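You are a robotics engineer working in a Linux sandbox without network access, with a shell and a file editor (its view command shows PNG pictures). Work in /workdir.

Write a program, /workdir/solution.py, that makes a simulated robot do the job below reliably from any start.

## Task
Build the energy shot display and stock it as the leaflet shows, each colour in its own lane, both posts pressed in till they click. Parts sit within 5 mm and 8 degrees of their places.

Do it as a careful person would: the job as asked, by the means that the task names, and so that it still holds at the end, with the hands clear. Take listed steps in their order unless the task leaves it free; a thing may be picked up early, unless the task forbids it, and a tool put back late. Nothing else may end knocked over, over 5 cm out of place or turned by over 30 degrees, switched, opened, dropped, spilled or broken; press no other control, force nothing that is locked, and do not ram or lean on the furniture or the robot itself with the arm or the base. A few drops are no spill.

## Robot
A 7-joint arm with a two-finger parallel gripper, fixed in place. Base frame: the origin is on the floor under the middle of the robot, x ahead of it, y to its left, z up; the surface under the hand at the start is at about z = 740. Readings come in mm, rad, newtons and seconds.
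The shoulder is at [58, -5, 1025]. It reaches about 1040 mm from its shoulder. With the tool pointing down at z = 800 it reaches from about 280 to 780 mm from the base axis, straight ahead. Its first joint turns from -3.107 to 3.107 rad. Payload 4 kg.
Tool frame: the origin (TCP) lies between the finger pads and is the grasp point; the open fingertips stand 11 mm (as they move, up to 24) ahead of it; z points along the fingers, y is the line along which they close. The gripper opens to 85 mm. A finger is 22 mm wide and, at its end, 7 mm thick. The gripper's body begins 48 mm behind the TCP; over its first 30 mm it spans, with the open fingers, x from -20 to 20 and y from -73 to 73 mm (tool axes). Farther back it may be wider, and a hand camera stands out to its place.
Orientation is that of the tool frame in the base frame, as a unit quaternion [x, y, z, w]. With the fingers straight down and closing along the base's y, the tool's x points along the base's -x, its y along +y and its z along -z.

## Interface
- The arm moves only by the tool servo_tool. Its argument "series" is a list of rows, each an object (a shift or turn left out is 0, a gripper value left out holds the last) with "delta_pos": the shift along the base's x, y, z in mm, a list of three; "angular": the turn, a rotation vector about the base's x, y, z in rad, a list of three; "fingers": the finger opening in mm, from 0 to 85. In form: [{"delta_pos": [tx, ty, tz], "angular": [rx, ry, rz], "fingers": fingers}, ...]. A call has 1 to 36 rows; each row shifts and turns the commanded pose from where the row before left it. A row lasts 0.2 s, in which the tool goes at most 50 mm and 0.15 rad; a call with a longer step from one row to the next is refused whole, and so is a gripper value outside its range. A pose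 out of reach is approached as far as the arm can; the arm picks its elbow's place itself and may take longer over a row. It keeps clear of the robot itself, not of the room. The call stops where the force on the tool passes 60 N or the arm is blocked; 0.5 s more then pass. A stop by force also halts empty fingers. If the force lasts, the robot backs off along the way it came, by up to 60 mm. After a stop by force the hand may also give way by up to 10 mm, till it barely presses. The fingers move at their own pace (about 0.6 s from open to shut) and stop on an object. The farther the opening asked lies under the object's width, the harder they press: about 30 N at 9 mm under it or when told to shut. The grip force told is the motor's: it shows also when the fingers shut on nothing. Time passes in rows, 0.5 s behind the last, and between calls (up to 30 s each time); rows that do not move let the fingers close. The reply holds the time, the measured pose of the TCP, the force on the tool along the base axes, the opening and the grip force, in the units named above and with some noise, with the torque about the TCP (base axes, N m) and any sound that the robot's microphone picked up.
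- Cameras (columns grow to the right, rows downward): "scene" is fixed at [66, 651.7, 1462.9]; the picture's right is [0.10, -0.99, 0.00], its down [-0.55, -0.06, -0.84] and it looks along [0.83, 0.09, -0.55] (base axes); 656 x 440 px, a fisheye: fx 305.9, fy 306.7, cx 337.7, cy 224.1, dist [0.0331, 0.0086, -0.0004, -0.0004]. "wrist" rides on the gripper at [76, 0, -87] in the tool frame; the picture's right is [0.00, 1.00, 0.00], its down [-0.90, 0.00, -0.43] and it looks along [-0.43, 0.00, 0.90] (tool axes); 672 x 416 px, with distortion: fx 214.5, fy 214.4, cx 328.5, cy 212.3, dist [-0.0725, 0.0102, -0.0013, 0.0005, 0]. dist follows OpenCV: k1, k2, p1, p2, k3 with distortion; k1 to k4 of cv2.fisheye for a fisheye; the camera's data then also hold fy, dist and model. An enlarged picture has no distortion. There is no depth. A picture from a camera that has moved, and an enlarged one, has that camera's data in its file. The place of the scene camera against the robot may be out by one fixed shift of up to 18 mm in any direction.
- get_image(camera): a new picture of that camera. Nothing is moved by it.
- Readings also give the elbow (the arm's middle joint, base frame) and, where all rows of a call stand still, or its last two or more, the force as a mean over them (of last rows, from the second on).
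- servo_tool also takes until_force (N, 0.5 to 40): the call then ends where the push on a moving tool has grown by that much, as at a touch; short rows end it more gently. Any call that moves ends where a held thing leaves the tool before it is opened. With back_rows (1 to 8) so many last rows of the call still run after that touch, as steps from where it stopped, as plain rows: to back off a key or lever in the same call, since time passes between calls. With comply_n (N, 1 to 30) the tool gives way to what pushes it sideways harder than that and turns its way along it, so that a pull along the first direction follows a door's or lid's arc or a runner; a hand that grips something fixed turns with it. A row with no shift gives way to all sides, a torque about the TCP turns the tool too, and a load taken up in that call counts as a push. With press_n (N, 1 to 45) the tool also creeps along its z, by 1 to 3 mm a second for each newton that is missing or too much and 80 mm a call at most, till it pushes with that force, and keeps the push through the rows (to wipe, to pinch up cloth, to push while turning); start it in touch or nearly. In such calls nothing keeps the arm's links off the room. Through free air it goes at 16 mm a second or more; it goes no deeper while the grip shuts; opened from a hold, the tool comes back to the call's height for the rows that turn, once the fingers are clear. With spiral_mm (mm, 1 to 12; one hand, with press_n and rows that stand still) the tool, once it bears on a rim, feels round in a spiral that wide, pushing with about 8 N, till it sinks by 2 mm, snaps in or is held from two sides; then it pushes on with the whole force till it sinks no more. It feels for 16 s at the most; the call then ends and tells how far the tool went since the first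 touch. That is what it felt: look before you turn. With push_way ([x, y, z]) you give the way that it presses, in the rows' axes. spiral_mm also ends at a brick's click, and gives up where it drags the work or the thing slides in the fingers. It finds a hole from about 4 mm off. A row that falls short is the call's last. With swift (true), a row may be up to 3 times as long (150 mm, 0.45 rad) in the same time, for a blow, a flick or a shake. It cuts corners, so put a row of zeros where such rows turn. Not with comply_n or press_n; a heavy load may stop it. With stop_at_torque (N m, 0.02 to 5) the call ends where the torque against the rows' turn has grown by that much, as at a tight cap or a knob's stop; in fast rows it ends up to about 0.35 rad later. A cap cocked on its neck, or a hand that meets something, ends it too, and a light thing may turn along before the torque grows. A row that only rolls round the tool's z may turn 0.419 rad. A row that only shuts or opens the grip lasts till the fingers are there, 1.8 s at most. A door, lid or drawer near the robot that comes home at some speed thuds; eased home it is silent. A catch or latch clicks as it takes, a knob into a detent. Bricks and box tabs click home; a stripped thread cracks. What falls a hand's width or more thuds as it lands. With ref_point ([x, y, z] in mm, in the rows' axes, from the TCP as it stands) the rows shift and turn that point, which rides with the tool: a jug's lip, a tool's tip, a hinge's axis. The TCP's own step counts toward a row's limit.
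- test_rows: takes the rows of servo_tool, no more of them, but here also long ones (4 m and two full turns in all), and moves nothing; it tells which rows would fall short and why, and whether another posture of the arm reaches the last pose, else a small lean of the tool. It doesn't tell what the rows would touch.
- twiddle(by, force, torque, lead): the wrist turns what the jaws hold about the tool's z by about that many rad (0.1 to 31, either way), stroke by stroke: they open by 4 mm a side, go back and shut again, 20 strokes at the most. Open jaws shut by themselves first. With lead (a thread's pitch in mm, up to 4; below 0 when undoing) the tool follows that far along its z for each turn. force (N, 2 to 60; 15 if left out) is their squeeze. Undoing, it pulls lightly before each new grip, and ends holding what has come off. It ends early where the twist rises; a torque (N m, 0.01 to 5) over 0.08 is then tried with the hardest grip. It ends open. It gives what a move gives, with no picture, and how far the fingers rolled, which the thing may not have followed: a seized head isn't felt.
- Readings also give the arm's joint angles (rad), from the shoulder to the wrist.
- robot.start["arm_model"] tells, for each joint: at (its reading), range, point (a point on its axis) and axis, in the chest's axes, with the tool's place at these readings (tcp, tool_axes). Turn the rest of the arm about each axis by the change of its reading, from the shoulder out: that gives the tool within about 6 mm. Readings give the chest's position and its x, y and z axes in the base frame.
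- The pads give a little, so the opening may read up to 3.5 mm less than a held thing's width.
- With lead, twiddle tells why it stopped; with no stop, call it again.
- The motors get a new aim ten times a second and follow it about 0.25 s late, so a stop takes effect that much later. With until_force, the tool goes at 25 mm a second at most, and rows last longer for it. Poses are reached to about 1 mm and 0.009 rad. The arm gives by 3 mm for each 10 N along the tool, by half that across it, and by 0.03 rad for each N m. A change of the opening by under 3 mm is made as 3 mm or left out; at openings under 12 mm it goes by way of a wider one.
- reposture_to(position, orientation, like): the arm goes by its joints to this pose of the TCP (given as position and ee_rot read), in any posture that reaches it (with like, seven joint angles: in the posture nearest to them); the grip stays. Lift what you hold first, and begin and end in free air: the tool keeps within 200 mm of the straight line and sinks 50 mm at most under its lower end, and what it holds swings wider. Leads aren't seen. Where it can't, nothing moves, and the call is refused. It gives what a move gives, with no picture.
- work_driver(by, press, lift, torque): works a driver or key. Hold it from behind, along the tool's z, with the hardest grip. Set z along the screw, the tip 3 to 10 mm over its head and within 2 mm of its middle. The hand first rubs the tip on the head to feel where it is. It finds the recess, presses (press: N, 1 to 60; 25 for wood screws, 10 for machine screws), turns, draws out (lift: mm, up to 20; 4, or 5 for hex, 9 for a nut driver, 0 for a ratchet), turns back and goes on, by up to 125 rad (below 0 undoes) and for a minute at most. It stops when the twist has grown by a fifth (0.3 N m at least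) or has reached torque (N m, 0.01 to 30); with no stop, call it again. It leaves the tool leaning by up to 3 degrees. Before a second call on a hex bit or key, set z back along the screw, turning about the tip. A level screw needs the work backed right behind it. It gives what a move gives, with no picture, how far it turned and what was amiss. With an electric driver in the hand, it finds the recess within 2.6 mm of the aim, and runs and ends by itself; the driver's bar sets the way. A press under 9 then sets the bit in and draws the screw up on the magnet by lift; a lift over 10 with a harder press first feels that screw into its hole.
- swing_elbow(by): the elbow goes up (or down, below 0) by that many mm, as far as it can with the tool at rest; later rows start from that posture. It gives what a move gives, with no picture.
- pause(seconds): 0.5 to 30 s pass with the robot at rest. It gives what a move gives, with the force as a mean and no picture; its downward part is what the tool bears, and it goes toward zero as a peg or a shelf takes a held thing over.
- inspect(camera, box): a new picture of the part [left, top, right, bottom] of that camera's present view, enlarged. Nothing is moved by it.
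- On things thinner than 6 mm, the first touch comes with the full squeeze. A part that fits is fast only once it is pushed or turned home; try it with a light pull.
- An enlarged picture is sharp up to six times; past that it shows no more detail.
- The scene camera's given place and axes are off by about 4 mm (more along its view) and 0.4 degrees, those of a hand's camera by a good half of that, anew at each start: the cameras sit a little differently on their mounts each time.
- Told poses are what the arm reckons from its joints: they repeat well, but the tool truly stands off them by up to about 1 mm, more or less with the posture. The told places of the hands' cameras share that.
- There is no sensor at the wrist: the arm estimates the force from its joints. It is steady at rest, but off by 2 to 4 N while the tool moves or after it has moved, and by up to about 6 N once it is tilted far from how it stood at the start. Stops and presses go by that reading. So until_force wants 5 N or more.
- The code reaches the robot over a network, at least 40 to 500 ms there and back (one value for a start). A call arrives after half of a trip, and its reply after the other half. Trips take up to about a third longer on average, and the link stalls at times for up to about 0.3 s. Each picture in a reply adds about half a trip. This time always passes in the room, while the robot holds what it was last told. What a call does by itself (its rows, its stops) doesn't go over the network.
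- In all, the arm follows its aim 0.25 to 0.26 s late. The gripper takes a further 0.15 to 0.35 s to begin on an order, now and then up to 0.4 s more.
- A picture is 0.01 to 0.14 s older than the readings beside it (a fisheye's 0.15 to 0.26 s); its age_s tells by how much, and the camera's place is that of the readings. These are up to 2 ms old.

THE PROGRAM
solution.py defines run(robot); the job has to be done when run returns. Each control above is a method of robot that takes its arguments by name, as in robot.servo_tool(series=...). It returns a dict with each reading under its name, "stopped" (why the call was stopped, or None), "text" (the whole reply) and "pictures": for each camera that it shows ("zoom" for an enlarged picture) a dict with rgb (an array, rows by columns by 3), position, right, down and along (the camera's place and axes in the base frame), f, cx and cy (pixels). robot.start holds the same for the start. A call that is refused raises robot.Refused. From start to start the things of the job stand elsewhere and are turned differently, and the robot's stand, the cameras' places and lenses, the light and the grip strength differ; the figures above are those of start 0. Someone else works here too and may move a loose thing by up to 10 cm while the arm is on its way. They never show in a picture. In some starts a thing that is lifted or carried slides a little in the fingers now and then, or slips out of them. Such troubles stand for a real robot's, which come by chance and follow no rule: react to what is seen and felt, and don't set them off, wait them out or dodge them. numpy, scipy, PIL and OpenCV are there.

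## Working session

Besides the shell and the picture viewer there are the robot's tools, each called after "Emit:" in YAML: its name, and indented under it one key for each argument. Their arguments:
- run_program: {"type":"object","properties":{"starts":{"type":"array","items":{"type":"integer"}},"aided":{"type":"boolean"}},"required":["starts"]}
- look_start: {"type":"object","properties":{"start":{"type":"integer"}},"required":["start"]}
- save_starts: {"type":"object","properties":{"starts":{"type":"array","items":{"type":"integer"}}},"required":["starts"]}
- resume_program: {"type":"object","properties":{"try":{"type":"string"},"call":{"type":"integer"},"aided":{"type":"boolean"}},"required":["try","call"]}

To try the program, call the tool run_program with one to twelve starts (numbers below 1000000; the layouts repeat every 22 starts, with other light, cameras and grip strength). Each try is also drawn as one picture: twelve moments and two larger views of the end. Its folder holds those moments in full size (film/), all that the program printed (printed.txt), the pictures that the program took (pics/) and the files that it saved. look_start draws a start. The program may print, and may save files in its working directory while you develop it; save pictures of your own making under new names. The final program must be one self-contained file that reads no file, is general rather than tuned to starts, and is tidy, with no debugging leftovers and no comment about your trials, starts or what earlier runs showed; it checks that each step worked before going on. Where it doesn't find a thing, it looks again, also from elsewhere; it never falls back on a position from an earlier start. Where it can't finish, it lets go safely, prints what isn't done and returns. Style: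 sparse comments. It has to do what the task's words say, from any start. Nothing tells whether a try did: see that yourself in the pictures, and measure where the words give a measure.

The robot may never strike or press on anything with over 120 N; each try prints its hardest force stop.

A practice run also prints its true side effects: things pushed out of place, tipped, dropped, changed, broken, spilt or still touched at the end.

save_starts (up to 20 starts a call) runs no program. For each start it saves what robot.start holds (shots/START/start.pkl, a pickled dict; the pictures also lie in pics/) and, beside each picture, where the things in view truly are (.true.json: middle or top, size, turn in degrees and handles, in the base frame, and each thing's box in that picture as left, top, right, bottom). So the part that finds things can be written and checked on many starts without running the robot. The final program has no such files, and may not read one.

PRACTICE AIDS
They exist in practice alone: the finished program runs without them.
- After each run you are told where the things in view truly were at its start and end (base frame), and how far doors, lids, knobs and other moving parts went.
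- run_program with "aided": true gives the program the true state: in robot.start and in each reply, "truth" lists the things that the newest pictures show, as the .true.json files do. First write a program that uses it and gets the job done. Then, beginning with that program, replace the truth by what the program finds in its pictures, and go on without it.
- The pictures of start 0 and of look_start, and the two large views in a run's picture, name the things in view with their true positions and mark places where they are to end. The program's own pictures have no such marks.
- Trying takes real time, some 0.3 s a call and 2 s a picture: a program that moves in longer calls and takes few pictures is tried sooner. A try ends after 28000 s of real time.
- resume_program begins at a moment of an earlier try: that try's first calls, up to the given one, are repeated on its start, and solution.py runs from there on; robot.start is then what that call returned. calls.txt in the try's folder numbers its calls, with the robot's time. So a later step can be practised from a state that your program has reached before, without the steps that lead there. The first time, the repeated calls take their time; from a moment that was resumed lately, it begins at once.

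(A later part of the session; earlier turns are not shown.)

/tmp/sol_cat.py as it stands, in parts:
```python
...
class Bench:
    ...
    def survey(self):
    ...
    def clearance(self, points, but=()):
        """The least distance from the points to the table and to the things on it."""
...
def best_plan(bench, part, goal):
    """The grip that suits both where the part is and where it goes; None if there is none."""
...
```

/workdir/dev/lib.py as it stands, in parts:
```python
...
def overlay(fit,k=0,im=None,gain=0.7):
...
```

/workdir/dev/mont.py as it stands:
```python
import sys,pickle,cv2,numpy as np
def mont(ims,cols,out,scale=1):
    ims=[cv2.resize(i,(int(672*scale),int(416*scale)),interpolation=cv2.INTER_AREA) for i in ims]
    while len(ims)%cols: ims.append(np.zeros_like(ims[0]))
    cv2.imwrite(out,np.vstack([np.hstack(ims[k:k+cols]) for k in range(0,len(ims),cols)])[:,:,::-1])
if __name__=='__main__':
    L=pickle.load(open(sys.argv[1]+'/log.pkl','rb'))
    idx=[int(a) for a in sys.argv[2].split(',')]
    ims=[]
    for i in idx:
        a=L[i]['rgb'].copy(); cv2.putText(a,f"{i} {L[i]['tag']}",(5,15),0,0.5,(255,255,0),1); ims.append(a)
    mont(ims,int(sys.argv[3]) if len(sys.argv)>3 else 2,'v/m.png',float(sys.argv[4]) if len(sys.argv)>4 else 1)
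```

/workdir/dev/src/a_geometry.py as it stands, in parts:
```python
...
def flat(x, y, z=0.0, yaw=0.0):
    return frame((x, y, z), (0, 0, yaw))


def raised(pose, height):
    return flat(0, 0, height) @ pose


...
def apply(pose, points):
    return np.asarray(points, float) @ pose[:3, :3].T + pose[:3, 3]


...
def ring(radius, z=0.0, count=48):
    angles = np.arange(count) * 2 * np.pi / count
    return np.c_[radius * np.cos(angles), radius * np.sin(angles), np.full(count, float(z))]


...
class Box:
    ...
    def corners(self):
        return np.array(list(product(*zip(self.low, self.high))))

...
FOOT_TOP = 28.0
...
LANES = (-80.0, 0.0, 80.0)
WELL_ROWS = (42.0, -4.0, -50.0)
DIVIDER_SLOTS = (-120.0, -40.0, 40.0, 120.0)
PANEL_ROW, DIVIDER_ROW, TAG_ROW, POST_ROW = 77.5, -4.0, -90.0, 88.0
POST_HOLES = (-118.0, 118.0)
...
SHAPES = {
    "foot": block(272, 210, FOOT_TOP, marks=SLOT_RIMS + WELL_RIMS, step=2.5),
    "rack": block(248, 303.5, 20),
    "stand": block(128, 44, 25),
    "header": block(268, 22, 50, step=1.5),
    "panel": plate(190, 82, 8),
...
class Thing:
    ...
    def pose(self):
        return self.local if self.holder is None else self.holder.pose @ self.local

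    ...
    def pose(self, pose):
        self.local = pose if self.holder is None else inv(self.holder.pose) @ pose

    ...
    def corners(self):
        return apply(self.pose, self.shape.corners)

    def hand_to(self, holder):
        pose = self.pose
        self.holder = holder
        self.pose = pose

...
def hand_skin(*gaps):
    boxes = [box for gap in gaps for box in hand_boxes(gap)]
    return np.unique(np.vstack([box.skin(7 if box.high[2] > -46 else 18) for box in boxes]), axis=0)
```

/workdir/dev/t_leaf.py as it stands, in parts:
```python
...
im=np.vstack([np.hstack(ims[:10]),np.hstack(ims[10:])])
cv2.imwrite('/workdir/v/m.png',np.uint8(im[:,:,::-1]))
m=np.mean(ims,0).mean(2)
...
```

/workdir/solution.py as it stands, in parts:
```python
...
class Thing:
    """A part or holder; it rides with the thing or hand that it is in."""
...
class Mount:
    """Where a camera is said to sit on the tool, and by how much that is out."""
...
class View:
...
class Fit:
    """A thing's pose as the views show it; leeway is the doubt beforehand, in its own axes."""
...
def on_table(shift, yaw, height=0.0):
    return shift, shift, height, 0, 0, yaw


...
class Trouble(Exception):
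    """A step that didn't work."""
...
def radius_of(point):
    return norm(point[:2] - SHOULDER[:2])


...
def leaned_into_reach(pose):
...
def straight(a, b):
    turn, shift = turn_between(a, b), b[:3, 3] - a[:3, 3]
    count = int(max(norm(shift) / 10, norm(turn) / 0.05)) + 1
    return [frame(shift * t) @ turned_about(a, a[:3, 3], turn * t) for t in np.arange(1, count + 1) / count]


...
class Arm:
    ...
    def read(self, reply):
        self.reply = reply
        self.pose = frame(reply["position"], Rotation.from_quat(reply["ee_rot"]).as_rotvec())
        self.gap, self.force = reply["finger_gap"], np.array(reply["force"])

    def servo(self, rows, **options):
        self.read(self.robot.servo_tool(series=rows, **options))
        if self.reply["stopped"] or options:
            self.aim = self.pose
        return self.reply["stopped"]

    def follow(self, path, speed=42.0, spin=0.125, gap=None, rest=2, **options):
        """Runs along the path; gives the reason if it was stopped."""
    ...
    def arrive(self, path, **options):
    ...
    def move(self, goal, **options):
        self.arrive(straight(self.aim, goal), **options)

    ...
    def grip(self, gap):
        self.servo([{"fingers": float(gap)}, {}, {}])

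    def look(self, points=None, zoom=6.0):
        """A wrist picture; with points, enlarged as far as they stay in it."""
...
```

```bash
cd /workdir/dev && cat > src/f_job.py <<'EOF'


# ---------------------------------------------------------------- the job

SEAT_DEPTH = {"panel": 20, "divider": 20, "tag": 20, "bottle": 20, "post": 20, "header": 16}
IN_HAND = (3, 0.3, 3, 0.004, 0.06, 0.004)


class Job:
    def __init__(self, robot):
        self.arm = Arm(robot)
        self.bench = Bench(self.arm)

    def steps(self):
        """Kind, colour and the mouth of its seat in the foot's frame, in the leaflet's order."""
        lanes = self.bench.lanes.items()
        return ([("panel", "yellow", flat(0, PANEL_ROW, FOOT_TOP))]
                + [("divider", "white", flat(x, DIVIDER_ROW, FOOT_TOP, np.pi / 2)) for x in DIVIDER_SLOTS]
                + [("bottle", colour, flat(x, y, FOOT_TOP)) for y in WELL_ROWS for colour, x in lanes]
                + [("tag", colour, flat(x, TAG_ROW, FOOT_TOP)) for colour, x in lanes]
                + [("post", "grey", flat(x, POST_ROW, FOOT_TOP)) for x in POST_HOLES]
                + [("header", "red", flat(0, POST_ROW, FOOT_TOP - SEAT_DEPTH["post"] + SHAPES["post"].size[2]))])

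    def go(self, goal, held=None, gap=None):
        """Travels high enough for the hand and what it holds to clear everything on the way."""
        arm, bench = self.arm, self.bench
        body = hand_skin(round(max(arm.gap, gap or 0)))[::3]
        if held:
            body = np.vstack([body, apply(held.local, held.shape.skin)])
        hang = goal[2, 3] - apply(goal, body)[:, 2].min()
        for height in bench.table + hang + np.arange(130, 300, 20):
            route = arm.route(goal, height)
            if all(bench.clearance(apply(pose, body), [held]) > 22 for pose in route if pose[2, 3] > height - 1):
                break
        arm.arrive(route, gap=gap)

    def take(self, part, seat):
        arm, bench = self.arm, self.bench
        plan = best_plan(bench, part, bench.foot.pose @ seat)
        if plan is None:
            raise Trouble("no grip reaches it")
        part.pose, grip = plan.start, plan.grip
        tool = part.pose @ grip.tool
        self.go(leaned_into_reach(raised(tool, part.corners[:, 2].max() + 45 - tool[2, 3])), gap=grip.opening)
        fit = Fit([arm.look()], part, bench.things, on_table(4, 0.03), (6, 3, 1.5))
        if fit.support < 0.4:
            raise Trouble("it isn't where it was")
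        part.pose = fit.pose
        tool = part.pose @ grip.tool
        arm.move(leaned_into_reach(raised(tool, part.corners[:, 2].max() + 32 - tool[2, 3])))
        arm.move(tool, speed=5, until_force=10)
        fit = Fit([arm.look(part.corners)], part, bench.things, on_table(2, 0.02), (3, 1.5, 0.8))
        part.pose = fit.pose
        arm.grip(max(grip.width - 10, 0))
        if not -4.5 < arm.gap - grip.width < 2:
            raise Trouble("the fingers didn't get it")
        part.hand_to(arm)
        self.watch(part, arm.look(part.corners), (3, 1.5, 0.8))
        arm.move(raised(arm.aim, 30), speed=6, rest=0)
        return plan

    def watch(self, part, view, spans):
        fit = Fit([view], part, self.bench.things, IN_HAND, spans, pivot=inv(part.local))
        part.pose = fit.pose

    def put(self, part, plan, mouth):
        arm, bench, foot = self.arm, self.bench, self.bench.foot

        def tool(height):
            return raised(foot.pose @ mouth, height) @ inv(part.local)

        self.go(leaned_into_reach(tool(max(115 - mouth[2, 3], 30))), part)
        view = arm.look()
        self.watch(part, view, (4, 2, 1))
        foot.pose = Fit([view], foot, bench.things, on_table(3, 0.02), (4, 2, 1)).pose
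        arm.arrive([leaned_into_reach(tool(h)) for h in np.linspace(max(110 - mouth[2, 3], 25), 7, 12)], speed=20)
        view = arm.look(np.vstack([part.corners, apply(foot.pose @ mouth, ring(40))]))
        self.watch(part, view, (2, 1, 0.6))
        foot.pose = Fit([view], foot, bench.things, on_table(1, 0.005), (2, 1, 0.6), pivot=mouth).pose
        for height in (4.5, 2.5):
            arm.follow([tool(height) @ inv(arm.pose) @ arm.aim], speed=5)
            print("   miss", (inv(foot.pose @ mouth) @ part.pose)[:3, 3].round(2))
        depth = SEAT_DEPTH[part.kind]
        stopped = arm.follow(straight(arm.aim, raised(arm.aim, -depth - 8)), speed=2, until_force=8)
        off = (inv(foot.pose @ mouth) @ part.pose)[:3, 3]
        print("   down", off.round(2), stopped)
        if off[2] > -5:
            arm.servo([{}] * 10, press_n=8, spiral_mm=3)
            print("   spiral", (inv(foot.pose @ mouth) @ part.pose)[:3, 3].round(2), arm.reply["stopped"])
        if part.kind == "post":
            for force in (15, 30, 45):
                arm.servo([{}] * 10, press_n=force)
                print("   press", (inv(foot.pose @ mouth) @ part.pose)[:3, 3].round(2), arm.reply["stopped"])
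        arm.look(part.corners)
        part.hand_to(foot)
        arm.grip(plan.grip.release)
        arm.move(leaned_into_reach(raised(arm.aim, part.corners[:, 2].max() + 40 - arm.aim[2, 3])), speed=15)
        fit = Fit([arm.look(part.corners)], part, bench.things, (1, 1, 5, 0.02, 0.02, 0.01), (5, 3, 1.5, 0.8))
        part.pose = fit.pose
        print("   seen", (inv(foot.pose @ mouth) @ part.pose)[:3, 3].round(2))

    def work(self):
        bench = self.bench
        bench.survey()
        for kind, colour, mouth in self.steps():
            part = min((t for t in bench.things if (t.kind, t.colour) == (kind, colour) and t.holder is not bench.foot),
                       key=lambda t: radius_of(t.middle))
            print("##", part, mouth[:2, 3])
            plan = self.take(part, raised(mouth, -SEAT_DEPTH[kind]))
            self.put(part, plan, raised(inv(bench.foot.pose) @ plan.goal, SEAT_DEPTH[kind]))


def run(robot):
    try:
        Job(robot).work()
    except Trouble as trouble:
        print("not done:", trouble)
EOF
sed -i 's/WELL_ROWS = (42.0, -4.0, -50.0)/WELL_ROWS = (-4.0, 42.0, -50.0)/' src/a_geometry.py
cat > x_log.py <<'EOF'


import pickle as _pk, traceback as _tb, time as _tm
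np.set_printoptions(precision=2, suppress=True, linewidth=200)
_LOG = []


class _Rec:
    def __init__(self, robot):
        self._r, self.start, self.Refused = robot, robot.start, robot.Refused
        self._keep('start', {}, robot.start)

    def _keep(self, name, kw, r):
        q = dict(r)
        q['pictures'] = {k: dict(p, rgb=None) for k, p in r.get('pictures', {}).items()}
        _LOG.append((name, kw, q))
        if name not in ('start', 'get_image', 'inspect'):
            extra = {k: v for k, v in r.items() if k not in ('stopped', 'text', 'clock', 'position', 'ee_rot', 'force', 'moment', 'finger_gap', 'finger_force', 'joint angles', 'elbow', 'chest position', 'chest axes', 'pictures', 'truth', 'mean force', 'stops so far')}
            print('      c%d %.0fs' % (len(_LOG) - 1, r['clock']), name[:5], len(kw.get('series', ())), {k: v for k, v in kw.items() if k != 'series'} or '', r.get('position'), 'F', r.get('force'), 'g', r.get('finger_gap'), r.get('finger_force'), r['stopped'] or '', extra or '')

    def __getattr__(self, name):
        def call(**kw):
            r = getattr(self._r, name)(**kw)
            self._keep(name, kw, r)
            return r
        return call


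_fit_init, _run, _FITS = Fit.__init__, run, []


def _fit(self, views, thing, *a, **k):
    _fit_init(self, views, thing, *a, **k)
    if len(views) <= 3:
        _FITS.append(self if _KEEP else None)
        print('      f%d c%d' % (len(_FITS) - 1, len(_LOG) - 1), thing, 'n', self.count, 'sup %.2f' % self.support, self.change[:3], np.degrees(self.change[3:]), 'sd', self.spread[:3])


Fit.__init__, _KEEP = _fit, False


def run(robot):
    try:
        _run(_Rec(robot))
    except Exception:
        _tb.print_exc()
        print(_tb.format_exc())
    if not _KEEP:
        _pk.dump(_LOG, open('log.pkl', 'wb'))
        print('cpu', round(_tm.process_time()), 'clock', _LOG[-1][2].get('clock'))
        print('.\n' * 40)
EOF
cat > build.sh <<'EOF'
#!/bin/sh
cd /workdir/dev
if [ "$1" = final ]; then cat src/*.py > ../solution.py; else cat src/*.py x_log.py $1 > ../solution.py; fi
python3 -m py_compile ../solution.py && wc -l ../solution.py
EOF
chmod +x build.sh; ./build.sh
```

```text
1152 ../solution.py
```

Emit:
run_program:
  starts: [0,11]

```text
start 0: the program ran to its end; ended at 774 s after 399 calls; force stops 0; side effects: none; picture: runs/011_start0/film.png
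truly, at the start (base frame, mm): display foot middle [493.0, 165.0, 754.0], turned -91.0 degrees; lane divider middle [443.0, 554.0, 773.0], turned -6.0 degrees; lane divider middle [438.0, 504.0, 773.0], turned -6.0 degrees; lane divider middle [433.0, 455.0, 773.0], turned -6.0 degrees; lane divider middle [428.0, 405.0, 773.0], turned -6.0 degrees; yellow panel middle [550.0, 468.0, 786.0], turned -96.0 degrees; header sign middle [326.0, 149.0, 765.0], turned 98.0 degrees; orange price tag middle [291.0, 494.0, 770.0], turned -96.0 degrees; orange shot bottle middle [438.0, -329.0, 787.0], turned -22.0 degrees; orange shot bottle middle [334.0, -264.0, 787.0], turned 1.0 degrees; orange shot bottle middle [611.0, -347.0, 787.0], turned -1.0 degrees; green price tag middle [317.0, 403.0, 770.0], turned -96.0 degrees; green shot bottle middle [674.0, -100.0, 787.0], turned -159.0 degrees; green shot bottle middle [709.0, 104.0, 787.0], turned -75.0 degrees; green shot bottle middle [314.0, -201.0, 787.0], turned -2.0 degrees; purple price tag middle [335.0, 578.0, 770.0], turned -96.0 degrees
truly, at the end (base frame, mm): display foot middle [493.0, 165.0, 754.0], turned -91.0 degrees; lane divider middle [486.0, 44.0, 774.0], turned -1.0 degrees; lane divider middle [489.0, 126.0, 774.0], turned -1.0 degrees; lane divider middle [491.0, 205.0, 774.0], turned -1.0 degrees; lane divider middle [493.0, 286.0, 774.0], turned -1.0 degrees; yellow panel middle [573.0, 164.0, 787.0], turned -91.0 degrees; header sign middle [321.0, 148.0, 765.0], turned 100.0 degrees; orange price tag middle [405.0, 247.0, 771.0], turned 89.0 degrees; orange shot bottle middle [520.0, 262.0, 799.0], turned -11.0 degrees; orange shot bottle middle [491.0, 244.0, 793.0], turned 164.0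 degrees; orange shot bottle middle [446.0, 246.0, 793.0], turned 70.0 degrees; green price tag middle [403.0, 167.0, 771.0], turned 89.0 degrees; green shot bottle middle [517.0, 150.0, 800.0], turned -86.0 degrees; green shot bottle middle [344.0, 206.0, 757.0], turned -168.0 degrees; green shot bottle middle [454.0, 165.0, 784.0], turned 103.0 degrees; purple shot bottle middle [510.0, 100.0, 794.0], turned -132.0 degrees
k foot n 240 sup 0.61 [0.3  0.96 0.  ] [0.   0.   0.12] sd [0.23 0.24 0.  ]
      c385 746s servo 8  [582.3, 44.5, 904.0] F [0.9, -0.7, 1.0] g 15.5 28.1  {"joints allow a turn about the tool's z of": [3.665, -3.84]}
      f161 c386 grey post n 222 sup 0.93 [ 0.9   0.16 -0.85] [-0.17 -0.35 -0.  ] sd [0.96 0.04 0.82]
      f162 c386 black foot n 130 sup 0.46 [-1.11 -0.27  0.  ] [ 0.    0.   -0.02] sd [0.34 0.2  0.  ]
      c387 748s servo 3  [580.3, 44.1, 900.0] F [1.4, -0.2, 0.6] g 15.5 27.8  {"joints allow a turn about the tool's z of": [3.665, -3.84]}
   miss [-0.68 -0.02  3.93]
      c388 749s servo 3  [578.8, 44.1, 898.6] F [1.3, 0.3, 1.7] g 15.5 27.7  {"joints allow a turn about the tool's z of": [3.665, -3.84]}
   miss [-1.15  0.23  2.52]
      c389 753s servo 16 {'until_force': 8} [580.0, 44.4, 874.2] F [0.8, 1.6, 7.5] g 15.5 27.0  {"joints allow a turn about the tool's z of": [3.665, -4.014]}
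   down [  0.04   0.56 -21.88] None
      c390 755s servo 10 {'press_n': 15} [580.9, 44.4, 873.9] F [-0.2, 1.6, 14.8] g 15.5 27.8  {"joints allow a turn about the tool's z of": [3.665, -4.014]}
   press [  1.45   0.59 -22.19] None
      c391 758s servo 10 {'press_n': 30} [580.8, 44.7, 868.5] F [-6.1, 0.8, 28.7] g 15.5 27.8  {"joints allow a turn about the tool's z of": [3.665, -4.014], 'heard': 'snap'}
   press [  2.12   0.89 -27.59] None
      c392 761s servo 10 {'press_n': 45} [583.4, 44.6, 848.4] F [-8.6, -0.7, 44.6] g 15.5 27.8  {"joints allow a turn about the tool's z of": [3.665, -4.014]}
   press [  4.97   1.11 -47.69] None
      c394 764s servo 3  [583.3, 44.6, 848.7] F [0.4, 0.4, 1.8] g 30.4 0.2  {"joints allow a turn about the tool's z of": [3.665, -3.84]}
      c395 766s servo 9  [579.2, 44.3, 885.5] F [1.4, 1.9, -1.6] g 30.4 0.1  {"joints allow a turn about the tool's z of": [3.665, -4.014]}
      c396 768s servo 5  [583.7, 44.5, 912.0] F [-0.6, 1.3, -0.9] g 30.4 0.1  {"joints allow a turn about the tool's z of": [3.665, -3.84]}
      f163 c397 grey post n 201 sup 0.79 [-1.66 -0.93 -4.72] [-0.26 -0.11 -0.05] sd [0.76 0.07 1.06]
   seen [  3.69  -0.15 -52.28]
## red header [ 0. 88.]
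      c398 773s servo 21  [322.2, 184.0, 834.8] F [0.7, 0.8, 0.5] g 42.5 0.0  {"joints allow a turn about the tool's z of": [5.411, -3.316]}
      f164 c399 red header n 259 sup 0.18 [-0.02  4.34  0.  ] [ 0.    0.   -2.23] sd [0.19 0.14 0.  ]
not done: it isn't where it was
cpu 40 clock None
.
.
.
.
.
.
.
.
.
.
.
.
.
.
.
.
.
.
.
.
.
.
.
.
.
.
.
.
.
.
.
.
.
.
.
.
.
.
.
.

start 11: the program ran to its end; ended at 807 s after 415 calls; force stops 0; side effects: none; picture: runs/011_start11/film.png
truly, at the start (base frame, mm): display foot middle [497.0, -30.0, 744.0], turned -84.0 degrees; lane divider middle [483.0, 393.0, 763.0], turned 10.0 degrees; lane divider middle [492.0, 344.0, 763.0], turned 10.0 degrees; lane divider middle [501.0, 295.0, 763.0], turned 10.0 degrees; lane divider middle [510.0, 246.0, 763.0], turned 10.0 degrees; yellow panel middle [609.0, 340.0, 776.0], turned -80.0 degrees; header sign middle [325.0, -104.0, 755.0], turned -85.0 degrees; orange price tag middle [354.0, 293.0, 760.0], turned -80.0 degrees; orange shot bottle middle [653.0, -314.0, 777.0], turned 129.0 degrees; orange shot bottle middle [347.0, -400.0, 777.0], turned -97.0 degrees; orange shot bottle middle [525.0, -300.0, 777.0], turned -31.0 degrees; green price tag middle [404.0, 213.0, 760.0], turned -80.0 degrees; green shot bottle middle [545.0, -383.0, 777.0], turned -36.0 degrees; green shot bottle middle [493.0, -231.0, 777.0], turned 17.0 degrees; green shot bottle middle [604.0, -485.0, 777.0], turned 168.0 degrees; purple price tag middle [372.0, 386.0, 760.0], turned -80.0 degrees
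truly, at the end (base frame, mm): display foot middle [515.0, -12.0, 744.0], turned -91.0 degrees; lane divider middle [509.0, -133.0, 764.0], turned -1.0 degrees; lane divider middle [511.0, -51.0, 764.0], turned -1.0 degrees; lane divider middle [512.0, 29.0, 764.0], turned -2.0 degrees; lane divider middle [514.0, 109.0, 764.0], turned -1.0 degrees; yellow panel middle [595.0, -15.0, 777.0], turned 89.0 degrees; header sign middle [596.0, -176.0, 821.0], turned -85.0 degrees; orange price tag middle [427.0, 70.0, 761.0], turned -91.0 degrees; orange shot bottle middle [467.0, 69.0, 783.0], turned -164.0 degrees; orange shot bottle middle [513.0, 68.0, 783.0], turned 65.0 degrees; orange shot bottle middle [559.0, 67.0, 783.0], turned -61.0 degrees; green price tag middle [379.0, -32.0, 733.0], turned 80.0 degrees; green shot bottle middle [539.0, -18.0, 794.0], turned 68.0 degrees; green shot bottle middle [512.0, 8.0, 793.0], turned -42.0 degrees; green shot bottle middle [446.0, -20.0, 775.0], turned -34.0 degrees; purple price tag middle [424.0, -120.0, 783.0], turned -85.0 degrees
5, -139.4, 812.4] F [1.3, 0.4, 5.2] g 42.4 0.0  {"joints allow a turn about the tool's z of": [3.316, -5.411]}
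      c400 785s servo 11 {'until_force': 10} [328.9, -139.7, 767.9] F [-1.2, 0.0, 5.0] g 42.4 0.1  {"joints allow a turn about the tool's z of": [3.316, -5.411]}
      f165 c401 red header n 145 sup 1.00 [-0.36  0.02  0.  ] [0.   0.   0.01] sd [0.07 0.11 0.  ]
      c402 787s servo 3  [329.0, -139.8, 768.0] F [-1.1, -0.1, 5.1] g 22.0 31.3  {"joints allow a turn about the tool's z of": [3.316, -5.411]}
      f166 c403 red header n 101 sup 0.98 [-0.13 -0.47  0.46] [-0.06  0.06 -0.11] sd [0.2  0.13 1.39]
      c404 790s servo 5  [328.1, -139.4, 798.3] F [-0.3, 0.0, -1.5] g 22.0 31.1  {"joints allow a turn about the tool's z of": [3.316, -5.411]}
      c405 794s servo 16  [590.2, -55.9, 959.2] F [-0.1, -0.2, 0.8] g 22.0 31.7  {"joints allow a turn about the tool's z of": [2.269, -5.061]}
      f167 c406 red header n 101 sup 0.97 [ 0.03 -0.04  0.26] [-0.01  0.1   0.03] sd [0.19 0.12 1.39]
      f168 c406 black foot n 154 sup 0.18 [1.25 0.34 0.  ] [ 0.    0.   -0.78] sd [0.57 0.7  0.  ]
      c407 796s servo 6  [589.8, -58.9, 935.7] F [0.8, -0.5, 1.1] g 22.0 31.0  {"joints allow a turn about the tool's z of": [2.443, -5.061]}
      f169 c408 red header n 101 sup 0.96 [ 0.02 -0.02  0.18] [-0.01  0.12  0.03] sd [0.2  0.12 1.39]
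      f170 c408 black foot n 130 sup 0.23 [0.12 0.33 0.  ] [0.   0.   0.02] sd [0.56 0.56 0.  ]
      c409 798s servo 3  [589.8, -57.8, 933.6] F [-0.1, -0.7, 1.5] g 22.0 31.7  {"joints allow a turn about the tool's z of": [2.269, -5.061]}
   miss [-1.01 -0.62  4.73]
      c410 799s servo 3  [590.6, -59.0, 931.3] F [-0.3, 0.0, 2.3] g 22.0 31.1  {"joints allow a turn about the tool's z of": [2.269, -5.061]}
   miss [ 0.29 -0.16  2.38]
      c411 803s servo 14 {'until_force': 8} [590.8, -58.8, 908.2] F [-0.9, -0.7, 5.2] g 22.0 31.0  {"joints allow a turn about the tool's z of": [2.443, -5.236]}
   down [ -0.38   0.02 -20.25] None
      c413 805s servo 3  [590.9, -58.8, 906.9] F [0.5, -0.1, 2.9] g 36.4 0.1  {"joints allow a turn about the tool's z of": [2.443, -5.236]}
      c414 807s servo 8  [591.0, -58.4, 960.7] F [-0.9, 1.8, 2.0] g 36.4 0.0  {"joints allow a turn about the tool's z of": [2.269, -5.061]}
      f171 c415 red header n 236 sup 0.14 [-0.15 -1.6   2.86] [ 1.76 -0.27  1.6 ] sd [0.73 0.72 2.4 ]
   seen [ -0.26  -1.3  -17.6 ]
cpu 42 clock None
.
.
.
.
.
.
.
.
.
.
.
.
.
.
.
.
.
.
.
.
.
.
.
.
.
.
.
.
.
.
.
.
.
.
.
.
.
.
.
.
```

```bash
cd /workdir && sed -i "s/'mean force', 'stops so far')}/'mean force', 'stops so far') and not k.startswith('joints allow')}/; s/print('.\\\\n' \* 40)/print(' ' * 2400 + '.')/" dev/x_log.py && grep -n "2400" dev/x_log.py; sed -E 's/\{"joints allow[^]]*\]//' runs/011_start0/printed.txt > /tmp/p.txt; sed -n '18,70p' /tmp/p.txt | cut -c4-; grep -E "^##|^   [a-z]" /tmp/p.txt | grep -v miss | tr -s ' ' | tr '\n' ' ' | sed 's/##/\n/g'
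```

```text
51:        print(' ' * 2400 + '.')
   c15 35s servo 9  [382.0, 320.2, 1073.6] F [0.3, 0.3, 0.1] g 85.2 0.0  }
   c17 40s servo 17  [382.4, 320.3, 1073.5] F [-1.5, -0.4, 0.5] g 85.2 0.1  }
   c19 45s servo 24  [513.6, -26.0, 1073.2] F [0.2, 2.7, -0.8] g 85.2 0.0  }
   c21 50s servo 17  [513.7, -26.3, 1073.7] F [0.1, 0.5, -0.8] g 85.2 0.0  }
yellow panel [ 0.  77.5]
   c23 72s servo 30  [553.3, 495.0, 869.9] F [-0.1, 0.9, -0.8] g 23.6 0.0  }
   f12 c24 yellow panel n 430 sup 0.84 [-0.52  0.45  0.  ] [ 0.    0.   -0.02] sd [0.18 0.06 0.  ]
   c25 74s servo 5  [553.1, 494.4, 857.4] F [0.7, 0.6, 1.1] g 23.6 0.1  }
   c26 77s servo 11 {'until_force': 10} [553.1, 494.6, 815.1] F [-0.2, 0.6, 0.1] g 23.6 0.1  }
   f13 c27 yellow panel n 305 sup 0.80 [-0.07  0.08  0.  ] [ 0.    0.   -0.03] sd [0.09 0.07 0.  ]
   c28 79s servo 3  [553.1, 494.7, 815.3] F [-0.1, 0.4, -0.2] g 4.7 27.5  }
   f14 c29 yellow panel n 204 sup 0.72 [0.14 0.16 0.03] [-0.06 -1.23  0.22] sd [0.38 0.11 2.46]
   c30 81s servo 5  [552.7, 495.2, 845.3] F [-1.2, -0.2, -1.6] g 4.7 27.5  }
   c31 85s servo 15  [572.2, 190.7, 925.2] F [-2.1, 0.8, 0.4] g 4.7 27.8  }
   f15 c32 yellow panel n 245 sup 0.95 [-0.15 -0.14  0.85] [ 0.02  1.78 -0.03] sd [0.4  0.12 2.57]
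   f16 c32 black foot n 1076 sup 0.93 [-0.26 -0.26  0.  ] [ 0.    0.   -0.08] sd [0.06 0.07 0.  ]
   c33 88s servo 8  [571.8, 190.9, 845.6] F [0.3, 1.3, 1.6] g 4.7 27.8  }
   f17 c34 yellow panel n 248 sup 0.94 [ 0.14  0.06 -0.18] [-0.02 -0.37  0.13] sd [0.36 0.13 2.44]
   f18 c34 black foot n 689 sup 0.91 [0.1  0.21 0.  ] [ 0.    0.   -0.02] sd [0.07 0.05 0.  ]
   c35 89s servo 3  [572.2, 190.5, 843.4] F [1.0, 1.1, 0.7] g 4.7 27.9  }
miss [-0.47 -0.44  4.45]
   c36 91s servo 3  [571.2, 191.4, 841.2] F [0.5, 0.8, 1.3] g 4.7 27.4  }
miss [0.4  0.58 2.25]
   c37 95s servo 16 {'until_force': 8} [572.0, 190.8, 816.3] F [0.4, 0.6, 5.2] g 4.7 27.5  }
down [  0.22  -0.23 -22.8 ] None
   c39 97s servo 3  [571.9, 190.7, 816.2] F [-0.2, 1.1, 1.5] g 16.1 0.1  }
   c40 100s servo 8  [571.6, 190.9, 864.3] F [-1.2, 1.7, -2.2] g 16.1 0.1  }
   f19 c41 yellow panel n 404 sup 0.99 [-0.22 -0.19 -0.93] [ 0.08 -0.16  0.07] sd [0.32 0.16 4.11]
seen [  0.05  -0.65 -23.75]
white divider [-120.   -4.]
   c42 105s servo 19  [427.8, 405.0, 843.0] F [-0.1, 1.0, -0.2] g 23.9 0.1  }
   f20 c43 white divider n 322 sup 0.99 [-0.55  0.06  0.  ] [0.   0.   0.12] sd [0.41 0.05 0.  ]
   c44 107s servo 5  [427.3, 405.3, 830.1] F [1.1, 1.0, 1.6] g 23.9 0.1  }
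   c45 110s servo 10 {'until_force': 10} [427.8, 405.1, 791.4] F [0.1, 0.0, 1.2] g 23.9 0.0  }
   f21 c46 white divider n 252 sup 0.98 [-0.41  0.1   0.  ] [ 0.    0.   -0.09] sd [0.27 0.03 0.  ]
   c47 112s servo 3  [427.8, 405.2, 791.7] F [0.1, 0.0, 1.3] g 4.7 27.0  }
   f22 c48 white divider n 144 sup 0.97 [-0.34 -0.28 -0.87] [ 0.08  0.62 -0.07] sd [0.61 0.06 2.13]
   c49 114s servo 5  [427.7, 405.3, 821.6] F [-0.4, 0.6, -2.4] g 4.7 26.8  }
   c50 117s servo 10  [492.3, 284.6, 901.3] F [-0.5, 0.6, 1.1] g 4.7 27.1  }
   f23 c51 white divider n 179 sup 0.92 [ 0.92 -0.02 -1.13] [ 0.14 -0.22 -0.1 ] sd [0.75 0.12 2.44]
   f24 c51 black foot n 1247 sup 0.95 [-0.11  1.06  0.  ] [0.   0.   0.06] sd [0.05 0.05 0.  ]
   c52 120s servo 9  [492.9, 285.5, 819.7] F [0.7, 0.8, 1.9] g 4.7 27.1  }
   f25 c53 white divider n 179 sup 0.97 [-0.39  0.   -1.01] [0.02 0.58 0.07] sd [0.53 0.06 1.94]
   f26 c53 black foot n 448 sup 0.79 [-0.94 -0.5   0.  ] [0.   0.   0.05] sd [0.09 0.03 0.  ]
   c54 121s servo 3  [492.6, 284.2, 815.8] F [0.0, -1.4, 1.2] g 4.7 27.3  }
miss [-0.13 -0.55  4.12]
   c55 122s servo 3  [492.5, 284.5, 815.0] F [0.0, -0.7, 1.6] g 4.7 27.5  }
miss [-0.24 -0.25  3.32]
   c56 126s servo 16 {'until_force': 8} [492.6, 285.2, 792.6] F [0.5, 0.8, 1.5] g 4.7 27.1 stopped in row 15: the force on the tool changed by as much as was asked; the commanded pose now lies on the row's line, as far along as the tool got , 'stopped in row 15': "the force on the tool changed by as much as was asked; the commanded pose now lies on the row's line, as far along as the tool got"}
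down [  0.37   0.54 -19.08] stopped in row 15: the force on the tool changed by as much as was asked; the commanded pose now lies on the row's line, as far along as the tool got
   c58 128s servo 3  [492.7, 285.3, 792.6] F [0.6, 1.1, 1.4] g 16.1 0.2  }
   c59 130s servo 8  [492.9, 285.5, 845.8] F [1.2, 0.1, -1.9] g 16.1 0.0  }
   f27 c60 white divider n 315 sup 0.98 [ 0.29 -0.13 -1.85] [-0.03 -1.24 -0.02] sd [0.58 0.13 0.77]

 yellow panel [ 0. 77.5]  down [ 0.22 -0.23 -22.8 ] None  seen [ 0.05 -0.65 -23.75] 
 white divider [-120. -4.]  down [ 0.37 0.54 -19.08] stopped in row 15: the force on the tool changed by as much as was asked; the commanded pose now lies on the row's line, as far along as the tool got  seen [ 1.21 0.52 -20.87] 
 white divider [-40. -4.]  down [ 0.31 0.03 -17.15] stopped in row 13: the force on the tool changed by as much as was asked; the commanded pose now lies on the row's line, as far along as the tool got  seen [ 0.64 0.02 -20.7 ] 
 white divider [40. -4.]  down [ 0.35 0.07 -17.56] stopped in row 13: the force on the tool changed by as much as was asked; the commanded pose now lies on the row's line, as far along as the tool got  seen [ 1.33 0.66 -20.59] 
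 white divider [120. -4.]  down [-0.19 -0.28 -2.36] stopped in row 6: the force on the tool changed by as much as was asked; the commanded pose now lies on the row's line, as far along as the tool got  spiral [ -2.07 -0.21 -22.64] stopped in row 10: it sank and bears again, or is held from two sides; the commanded pose is now the measured one  seen [ -1.06 -0.27 -22.07] 
 orange bottle [-80. -4.]  down [ -0.69 0.26 -25.38] None  seen [ 0.92 -0.11 -20.9 ] 
 green bottle [ 0. -4.]  down [ 0.83 -0.09 -6.04] stopped in row 8: the force on the tool changed by as much as was asked; the commanded pose now lies on the row's line, as far along as the tool got  seen [ -2.29 -0.6 -16.23] 
 purple bottle [80. -4.]  down [ -0.13 -0.47 -11.06] stopped in row 10: the force on the tool changed by as much as was asked; the commanded pose now lies on the row's line, as far along as the tool got  seen [-7.07 -0.47 -6.54] 
 orange bottle [-80. 42.]  down [ 0.13 0.49 -6.85] stopped in row 8: the force on the tool changed by as much as was asked; the commanded pose now lies on the row's line, as far along as the tool got  seen [ -3.24 -0.19 -12.39] 
 green bottle [ 0. 42.]  down [ 0.34 0.23 -12.49] stopped in row 11: the force on the tool changed by as much as was asked; the commanded pose now lies on the row's line, as far along as the tool got  seen [-3.77 -0.45 -6.93] 
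 purple bottle [80. 42.]  down [ 0.03 0.34 -4.81] stopped in row 7: the force on the tool changed by as much as was asked; the commanded pose now lies on the row's line, as far along as the tool got  spiral [ 2.25 -0.08 -5.99] None  seen [-2.22 0.89 -0.68] 
 orange bottle [-80. -50.]  down [-2.01 0.02 -9.6 ] stopped in row 9: the force on the tool changed by as much as was asked; the commanded pose now lies on the row's line, as far along as the tool got  seen [ -1.04 1.06 -15.31] 
 green bottle [ 0. -50.]  down [-0.06 -0.19 -4.45] stopped in row 6: the force on the tool changed by as much as was asked; the commanded pose now lies on the row's line, as far along as the tool got  spiral [-2.49 0.84 -4.19] None  seen [-4.57 -2.48 14.21] 
 purple bottle [ 80. -50.]  down [-0.79 0.53 -7.13] stopped in row 8: the force on the tool changed by as much as was asked; the commanded pose now lies on the row's line, as far along as the tool got  seen [ 0.27 1.54 -6.03] 
 orange tag [-80. -90.]  down [ 0.4 -0.69 -22.13] None  seen [ 0.07 -1.02 -22.33] 
 green tag [ 0. -90.]  down [ -0.19 -0.43 -21.44] stopped in row 15: the force on the tool changed by as much as was asked; the commanded pose now lies on the row's line, as far along as the tool got  seen [ -0.2 -0.92 -21.8 ] 
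 purple tag [ 80. -90.]  down [ -0.17 -0.93 -24.31] None  seen [ -0.16 -0.28 -22.46] 
 grey post [-118. 88.]  down [ 1.23 -0.09 -21.66] None  press [ 4.02 0.51 -21.65] None  press [ 7.03 0.42 -36.44] None  press [ 7.41 0.61 -47.74] None  seen [ -0.58 0.48 -21.71] 
 grey post [118. 88.]  down [ 0.04 0.56 -21.88] None  press [ 1.45 0.59 -22.19] None  press [ 2.12 0.89 -27.59] None  press [ 4.97 1.11 -47.69] None  seen [ 3.69 -0.15 -52.28] 
 red header [ 0. 88.] 
```

View /workdir/runs/011_start0/film.png

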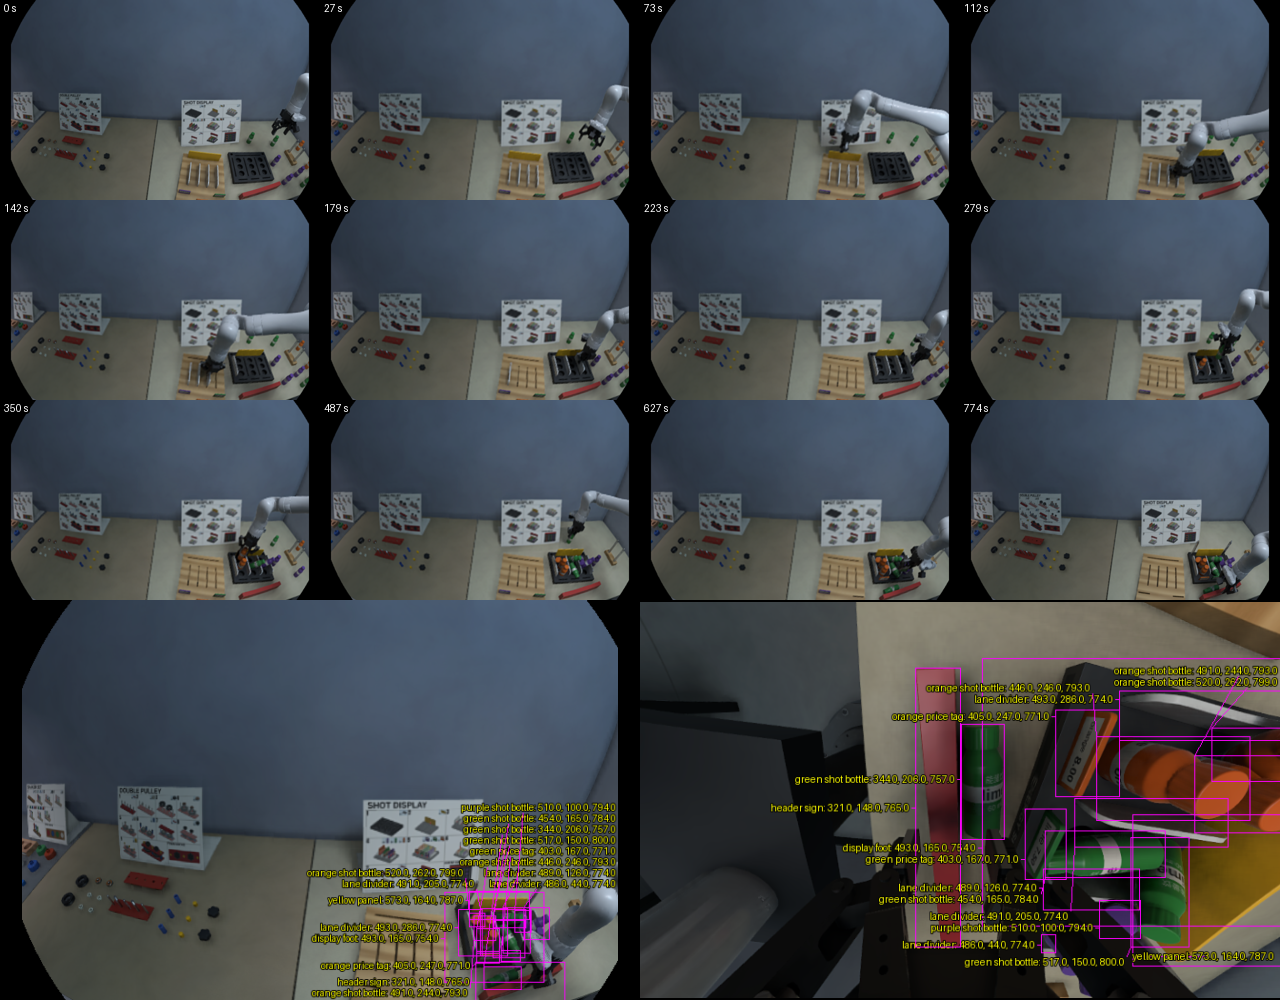

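```bash
cd /workdir/dev && python3 - <<'EOF'
s=open('x_log.py').read()
s=s.replace("and not k.startswith('joints allow')}","and not k.startswith(('joints allow', 'stopped in'))}").replace("r['stopped'] or '', extra","(r['stopped'] or '').split(';')[0].replace('the force on the tool changed by as much as was asked', 'FORCE'), extra")
open('x_log.py','w').write(s)
EOF
cat > replay.py <<'EOF'
"""python3 replay.py RUN [fits to draw, e.g. 12,13 or 12+13] [cols] [scale]; caches fits in /tmp"""
import sys,os,glob,pickle,io,contextlib,cv2,numpy as np,types
from mont import mont
def rundir(r): return glob.glob('/workdir/runs/'+r.replace(':','_start'))[0]
def load(r):
    d=rundir(r); L=pickle.load(open(d+'/log.pkl','rb'))
    files=sorted(glob.glob(d+'/pics/*.png'),key=lambda f:(int(os.path.basename(f).split('_')[0]),f)); i=0
    for n,kw,q in L:
        for k in sorted(q['pictures']):
            while k not in os.path.basename(files[i]): i+=1
            q['pictures'][k]['file']=files[i]; i+=1
    return L
def withrgb(q): return dict(q,pictures={k:dict(p,rgb=cv2.imread(p['file'])[:,:,::-1].copy()) for k,p in q['pictures'].items()})
class Done(BaseException): pass
class Robot:
    class Refused(Exception): pass
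    def __init__(s,L): s.L=L; s.i=0; s.start=withrgb(L[0][2])
    def __getattr__(s,name):
        def call(**kw):
            s.i+=1
            if s.i>=len(s.L) or s.L[s.i][0]!=name: raise Done('diverged at %d %s'%(s.i,name))
            return withrgb(s.L[s.i][2])
        return call
def cases(r):
    """every small Fit of the run as plain data"""
    f=rundir(r)+'/cases.pkl'
    if os.path.exists(f): return pickle.load(open(f,'rb'))
    G={'__name__':'sol'}; exec(compile(open(rundir(r)+'/solution.py').read(),'sol','exec'),G); out=[]
    vi=G['View'].__init__
    def vinit(self,picture,*a,**k): vi(self,picture,*a,**k); self.pic={k:v for k,v in picture.items() if k!='rgb'}
    G['View'].__init__=vinit
    def fit(self,views,thing,others,*a,**k):
        c=dict(views=[(v.pic,v.gap) for v in views],mount=(views[0].mount.told,views[0].mount.error,views[0].mount.cast),thing=(thing.kind,thing.colour,thing.pose),others=[(t.kind,t.colour,t.pose) for t in others if t is not thing],a=a,k=k,held=type(thing.holder).__name__=='Arm',call=R.i)
        G['_fit_init'](self,views,thing,others,*a,**k); c['pose']=self.pose; c['support']=self.support
        if len(views)<=3: out.append(c)
    G['Fit'].__init__=fit; R=Robot(load(r))
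    with contextlib.redirect_stdout(io.StringIO()):
        try: G['_run'](R)
        except (Done,Exception) as e: sys.stderr.write(repr(e)+'\n')
    pickle.dump(out,open(f,'wb')); return out
def unpack(c):
    import lib
    m=lib.Mount(c['mount'][0]); m.error,m.cast=c['mount'][1:]
    V=[lib.View(dict(p,rgb=cv2.imread(p['file'])[:,:,::-1].copy()),m,g) for p,g in c['views']]
    return V,lib.Thing(*c['thing']),[lib.Thing(*t) for t in c['others']]
if __name__=='__main__':
    import lib
    a=sys.argv; ims=[]
    for grp in a[2].split(','):
        im=None
        if grp[0]=='c':
            q=load(a[1])[int(grp[1:])][2]; im=np.uint8(255*(list(withrgb(q)['pictures'].values())[0]['rgb']/255)**0.75)
        else:
          for i in grp.split('+'):
            c=cases(a[1])[int(i)]; f=lib.Fit(*unpack(c),*c['a'],**c['k']); im=lib.overlay(f,0,im)
            print(i,c['thing'][:2],f.count,round(f.support,2),f.change[:3],np.degrees(f.change[3:]))
        cv2.putText(im,grp,(5,15),0,0.5,(255,255,0),1); ims.append(im)
    mont(ims,int(a[3]) if len(a)>3 else 2,'/workdir/v/m.png',float(a[4]) if len(a)>4 else 1)
EOF
awk '/## orange bottle \[-80.  -4/,/## orange bottle \[-80.  42/' /tmp/p.txt | cut -c4-130 | grep -v " servo [35] "
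```

```text
orange bottle [-80.  -4.]
   c119 228s servo 16  [334.6, -264.7, 878.4] F [1.4, 1.4, 2.1] g 49.9 0.1  }
   f52 c120 orange bottle n 265 sup 0.71 [-0.28 -0.38  0.  ] [0.  0.  0.2] sd [0.14 0.08 0.  ]
   c122 233s servo 15 {'until_force': 10} [334.1, -264.6, 806.0] F [0.6, 0.3, 0.4] g 49.9 0.1  }
   f53 c123 orange bottle n 218 sup 0.64 [-0.38 -0.16  0.  ] [0.   0.   0.02] sd [0.08 0.03 0.  ]
   f54 c125 orange bottle n 136 sup 0.63 [-2.54 -0.02  6.04] [-0.02 -0.12 -0.01] sd [0.61 0.07 0.82]
   c127 245s servo 30  [491.9, 247.7, 927.2] F [0.7, 0.9, 1.2] g 32.9 23.3  }
   f55 c128 orange bottle n 126 sup 0.70 [ 0.42 -0.08 -0.83] [0.05 0.04 0.  ] sd [1.98 0.19 2.17]
   f56 c128 black foot n 467 sup 0.89 [-0.37 -0.59  0.  ] [ 0.    0.   -0.16] sd [0.1  0.11 0.  ]
   c129 247s servo 9  [492.1, 247.9, 845.9] F [-0.3, 0.9, -0.1] g 32.9 23.6  }
   f57 c130 orange bottle n 129 sup 0.79 [ 1.03  0.1  -1.72] [-0.08 -0.46  0.  ] sd [0.91 0.12 0.92]
   f58 c130 black foot n 256 sup 0.88 [-0.38 -0.02  0.  ] [0.  0.  0.1] sd [0.06 0.03 0.  ]
miss [-0.38 -0.12  4.22]
miss [-0.09  0.07  2.62]
   c133 254s servo 16 {'until_force': 8} [491.6, 246.0, 812.4] F [0.1, 0.8, 0.6] g 32.9 22.8  }
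down [ -0.69   0.26 -25.38] None
   c136 259s servo 9  [492.0, 246.7, 877.1] F [0.7, -0.2, -1.4] g 41.5 0.0  }
   f59 c137 orange bottle n 177 sup 0.83 [ 1.36 -0.42  4.11] [-0.26  0.62  0.13] sd [0.32 0.07 0.56]
seen [  0.92  -0.11 -20.9 ]
green bottle [ 0. -4.]
   c138 264s servo 22  [314.9, -201.0, 879.2] F [0.7, 0.2, 0.9] g 49.6 0.1  }
   f60 c139 green bottle n 265 sup 0.66 [-0.53  0.63  0.  ] [0.   0.   0.13] sd [0.16 0.08 0.  ]
   c141 270s servo 15 {'until_force': 10} [314.8, -200.3, 806.3] F [0.1, -0.1, 2.4] g 49.6 0.1  }
   f61 c142 green bottle n 221 sup 0.62 [-0.35 -0.31  0.  ] [0.   0.   0.49] sd [0.09 0.03 0.  ]
   f62 c144 green bottle n 139 sup 0.54 [-7.84 -0.83  8.7 ] [ 0.2   4.38 -0.  ] sd [0.77 0.09 0.75]
   c146 280s servo 24  [489.6, 173.9, 929.2] F [-0.1, 0.8, 0.3] g 32.5 23.7  }
   f63 c147 green bottle n 136 sup 0.65 [-0.17 -0.18 -0.83] [0.12 0.31 0.01] sd [1.68 0.19 1.96]
   f64 c147 black foot n 628 sup 0.90 [-0.22 -0.12  0.  ] [0.   0.   0.02] sd [0.07 0.07 0.  ]
   c148 282s servo 9  [489.6, 174.6, 848.4] F [-0.3, 0.3, 0.4] g 32.5 23.9  }
   f65 c149 green bottle n 133 sup 0.53 [ 1.1   0.02 -0.4 ] [-0.12 -0.97  0.01] sd [0.9  0.11 0.94]
   f66 c149 black foot n 224 sup 0.84 [-0.33 -0.21  0.  ] [ 0.    0.   -0.02] sd [0.08 0.04 0.  ]
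miss [-0.9   0.1   4.44]
miss [ 0.74 -0.29  2.85]
   c152 287s servo 16 {'until_force': 8} [489.8, 173.2, 835.4] F [1.2, 0.2, 2.0] g 32.5 23.5 stopped in row 8: the force on the
down [ 0.83 -0.09 -6.04] stopped in row 8: the force on the tool changed by as much as was asked; the commanded pose now lies o
   c155 292s servo 9  [490.1, 172.8, 896.0] F [0.8, 2.4, 0.6] g 41.5 0.1  }
   f67 c156 green bottle n 195 sup 0.37 [ -3.39  -0.16 -10.32] [-4.3  -2.66  0.06] sd [0.5  0.11 0.78]
seen [ -2.29  -0.6  -16.23]
purple bottle [80. -4.]
   c157 297s servo 19  [360.8, -52.4, 878.6] F [1.1, 0.0, 1.3] g 49.6 0.1  }
   f68 c158 purple bottle n 265 sup 0.66 [0.15 0.31 0.  ] [0.   0.   0.09] sd [0.15 0.08 0.  ]
   c160 302s servo 15 {'until_force': 10} [361.0, -52.4, 805.8] F [-0.3, 0.6, 1.6] g 49.6 0.1  }
   f69 c161 purple bottle n 218 sup 0.57 [-0.65  0.04  0.  ] [0.   0.   0.39] sd [0.09 0.03 0.  ]
   f70 c163 purple bottle n 141 sup 0.55 [-7.1   0.83  9.45] [ 0.18  2.98 -0.01] sd [0.66 0.07 0.74]
   c165 312s servo 22  [488.2, 93.7, 930.1] F [-0.3, 1.2, 1.7] g 32.5 24.4  }
   f71 c166 purple bottle n 136 sup 0.62 [-0.17 -0.03 -1.25] [ 0.06  0.45 -0.  ] sd [2.1  0.21 2.09]
   f72 c166 black foot n 565 sup 0.86 [-0.56 -0.24  0.  ] [0.   0.   0.02] sd [0.1  0.06 0.  ]
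   c167 315s servo 9  [487.9, 94.4, 848.8] F [-0.3, 1.9, -0.2] g 32.5 23.9  }
   f73 c168 purple bottle n 160 sup 0.25 [-3.27  0.41  4.59] [-0.56  0.88 -0.  ] sd [0.91 0.1  1.1 ]
   f74 c168 black foot n 231 sup 0.77 [-0.41 -0.27  0.  ] [ 0.    0.   -0.03] sd [0.07 0.04 0.  ]
miss [-0.65  0.42  3.94]
miss [-0.33 -0.6   2.64]
   c171 320s servo 16 {'until_force': 8} [488.4, 97.1, 835.1] F [-0.6, 1.7, 1.5] g 32.9 24.0 stopped in row 10: the force on th
down [ -0.13  -0.47 -11.06] stopped in row 10: the force on the tool changed by as much as was asked; the commanded pose now li
   c174 324s servo 8  [488.2, 97.3, 891.2] F [1.0, 0.8, -1.0] g 41.5 0.0  }
   f75 c175 purple bottle n 207 sup 0.30 [-6.85  0.27  4.2 ] [-1.03  4.85  0.06] sd [0.48 0.06 0.63]
seen [-7.07 -0.47 -6.54]
orange bottle [-80.  42.]
```

```bash
cd /workdir/dev && python3 replay.py 011:0 60,61,62,65+66,57+58,59 3 1
```

```text
60 ('bottle', 'green') 265 0.66 [-0.53  0.63  0.  ] [0.   0.   0.13]
61 ('bottle', 'green') 221 0.62 [-0.35 -0.31  0.  ] [0.   0.   0.49]
62 ('bottle', 'green') 139 0.54 [-7.84 -0.83  8.7 ] [ 0.2   4.38 -0.  ]
65 ('bottle', 'green') 133 0.53 [ 1.1   0.02 -0.4 ] [-0.12 -0.97  0.01]
66 ('foot', 'black') 224 0.84 [-0.33 -0.21  0.  ] [ 0.    0.   -0.02]
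57 ('bottle', 'orange') 129 0.79 [ 1.03  0.1  -1.72] [-0.08 -0.46  0.  ]
58 ('foot', 'black') 256 0.88 [-0.38 -0.02  0.  ] [0.  0.  0.1]
59 ('bottle', 'orange') 177 0.83 [ 1.36 -0.42  4.11] [-0.26  0.62  0.13]
```

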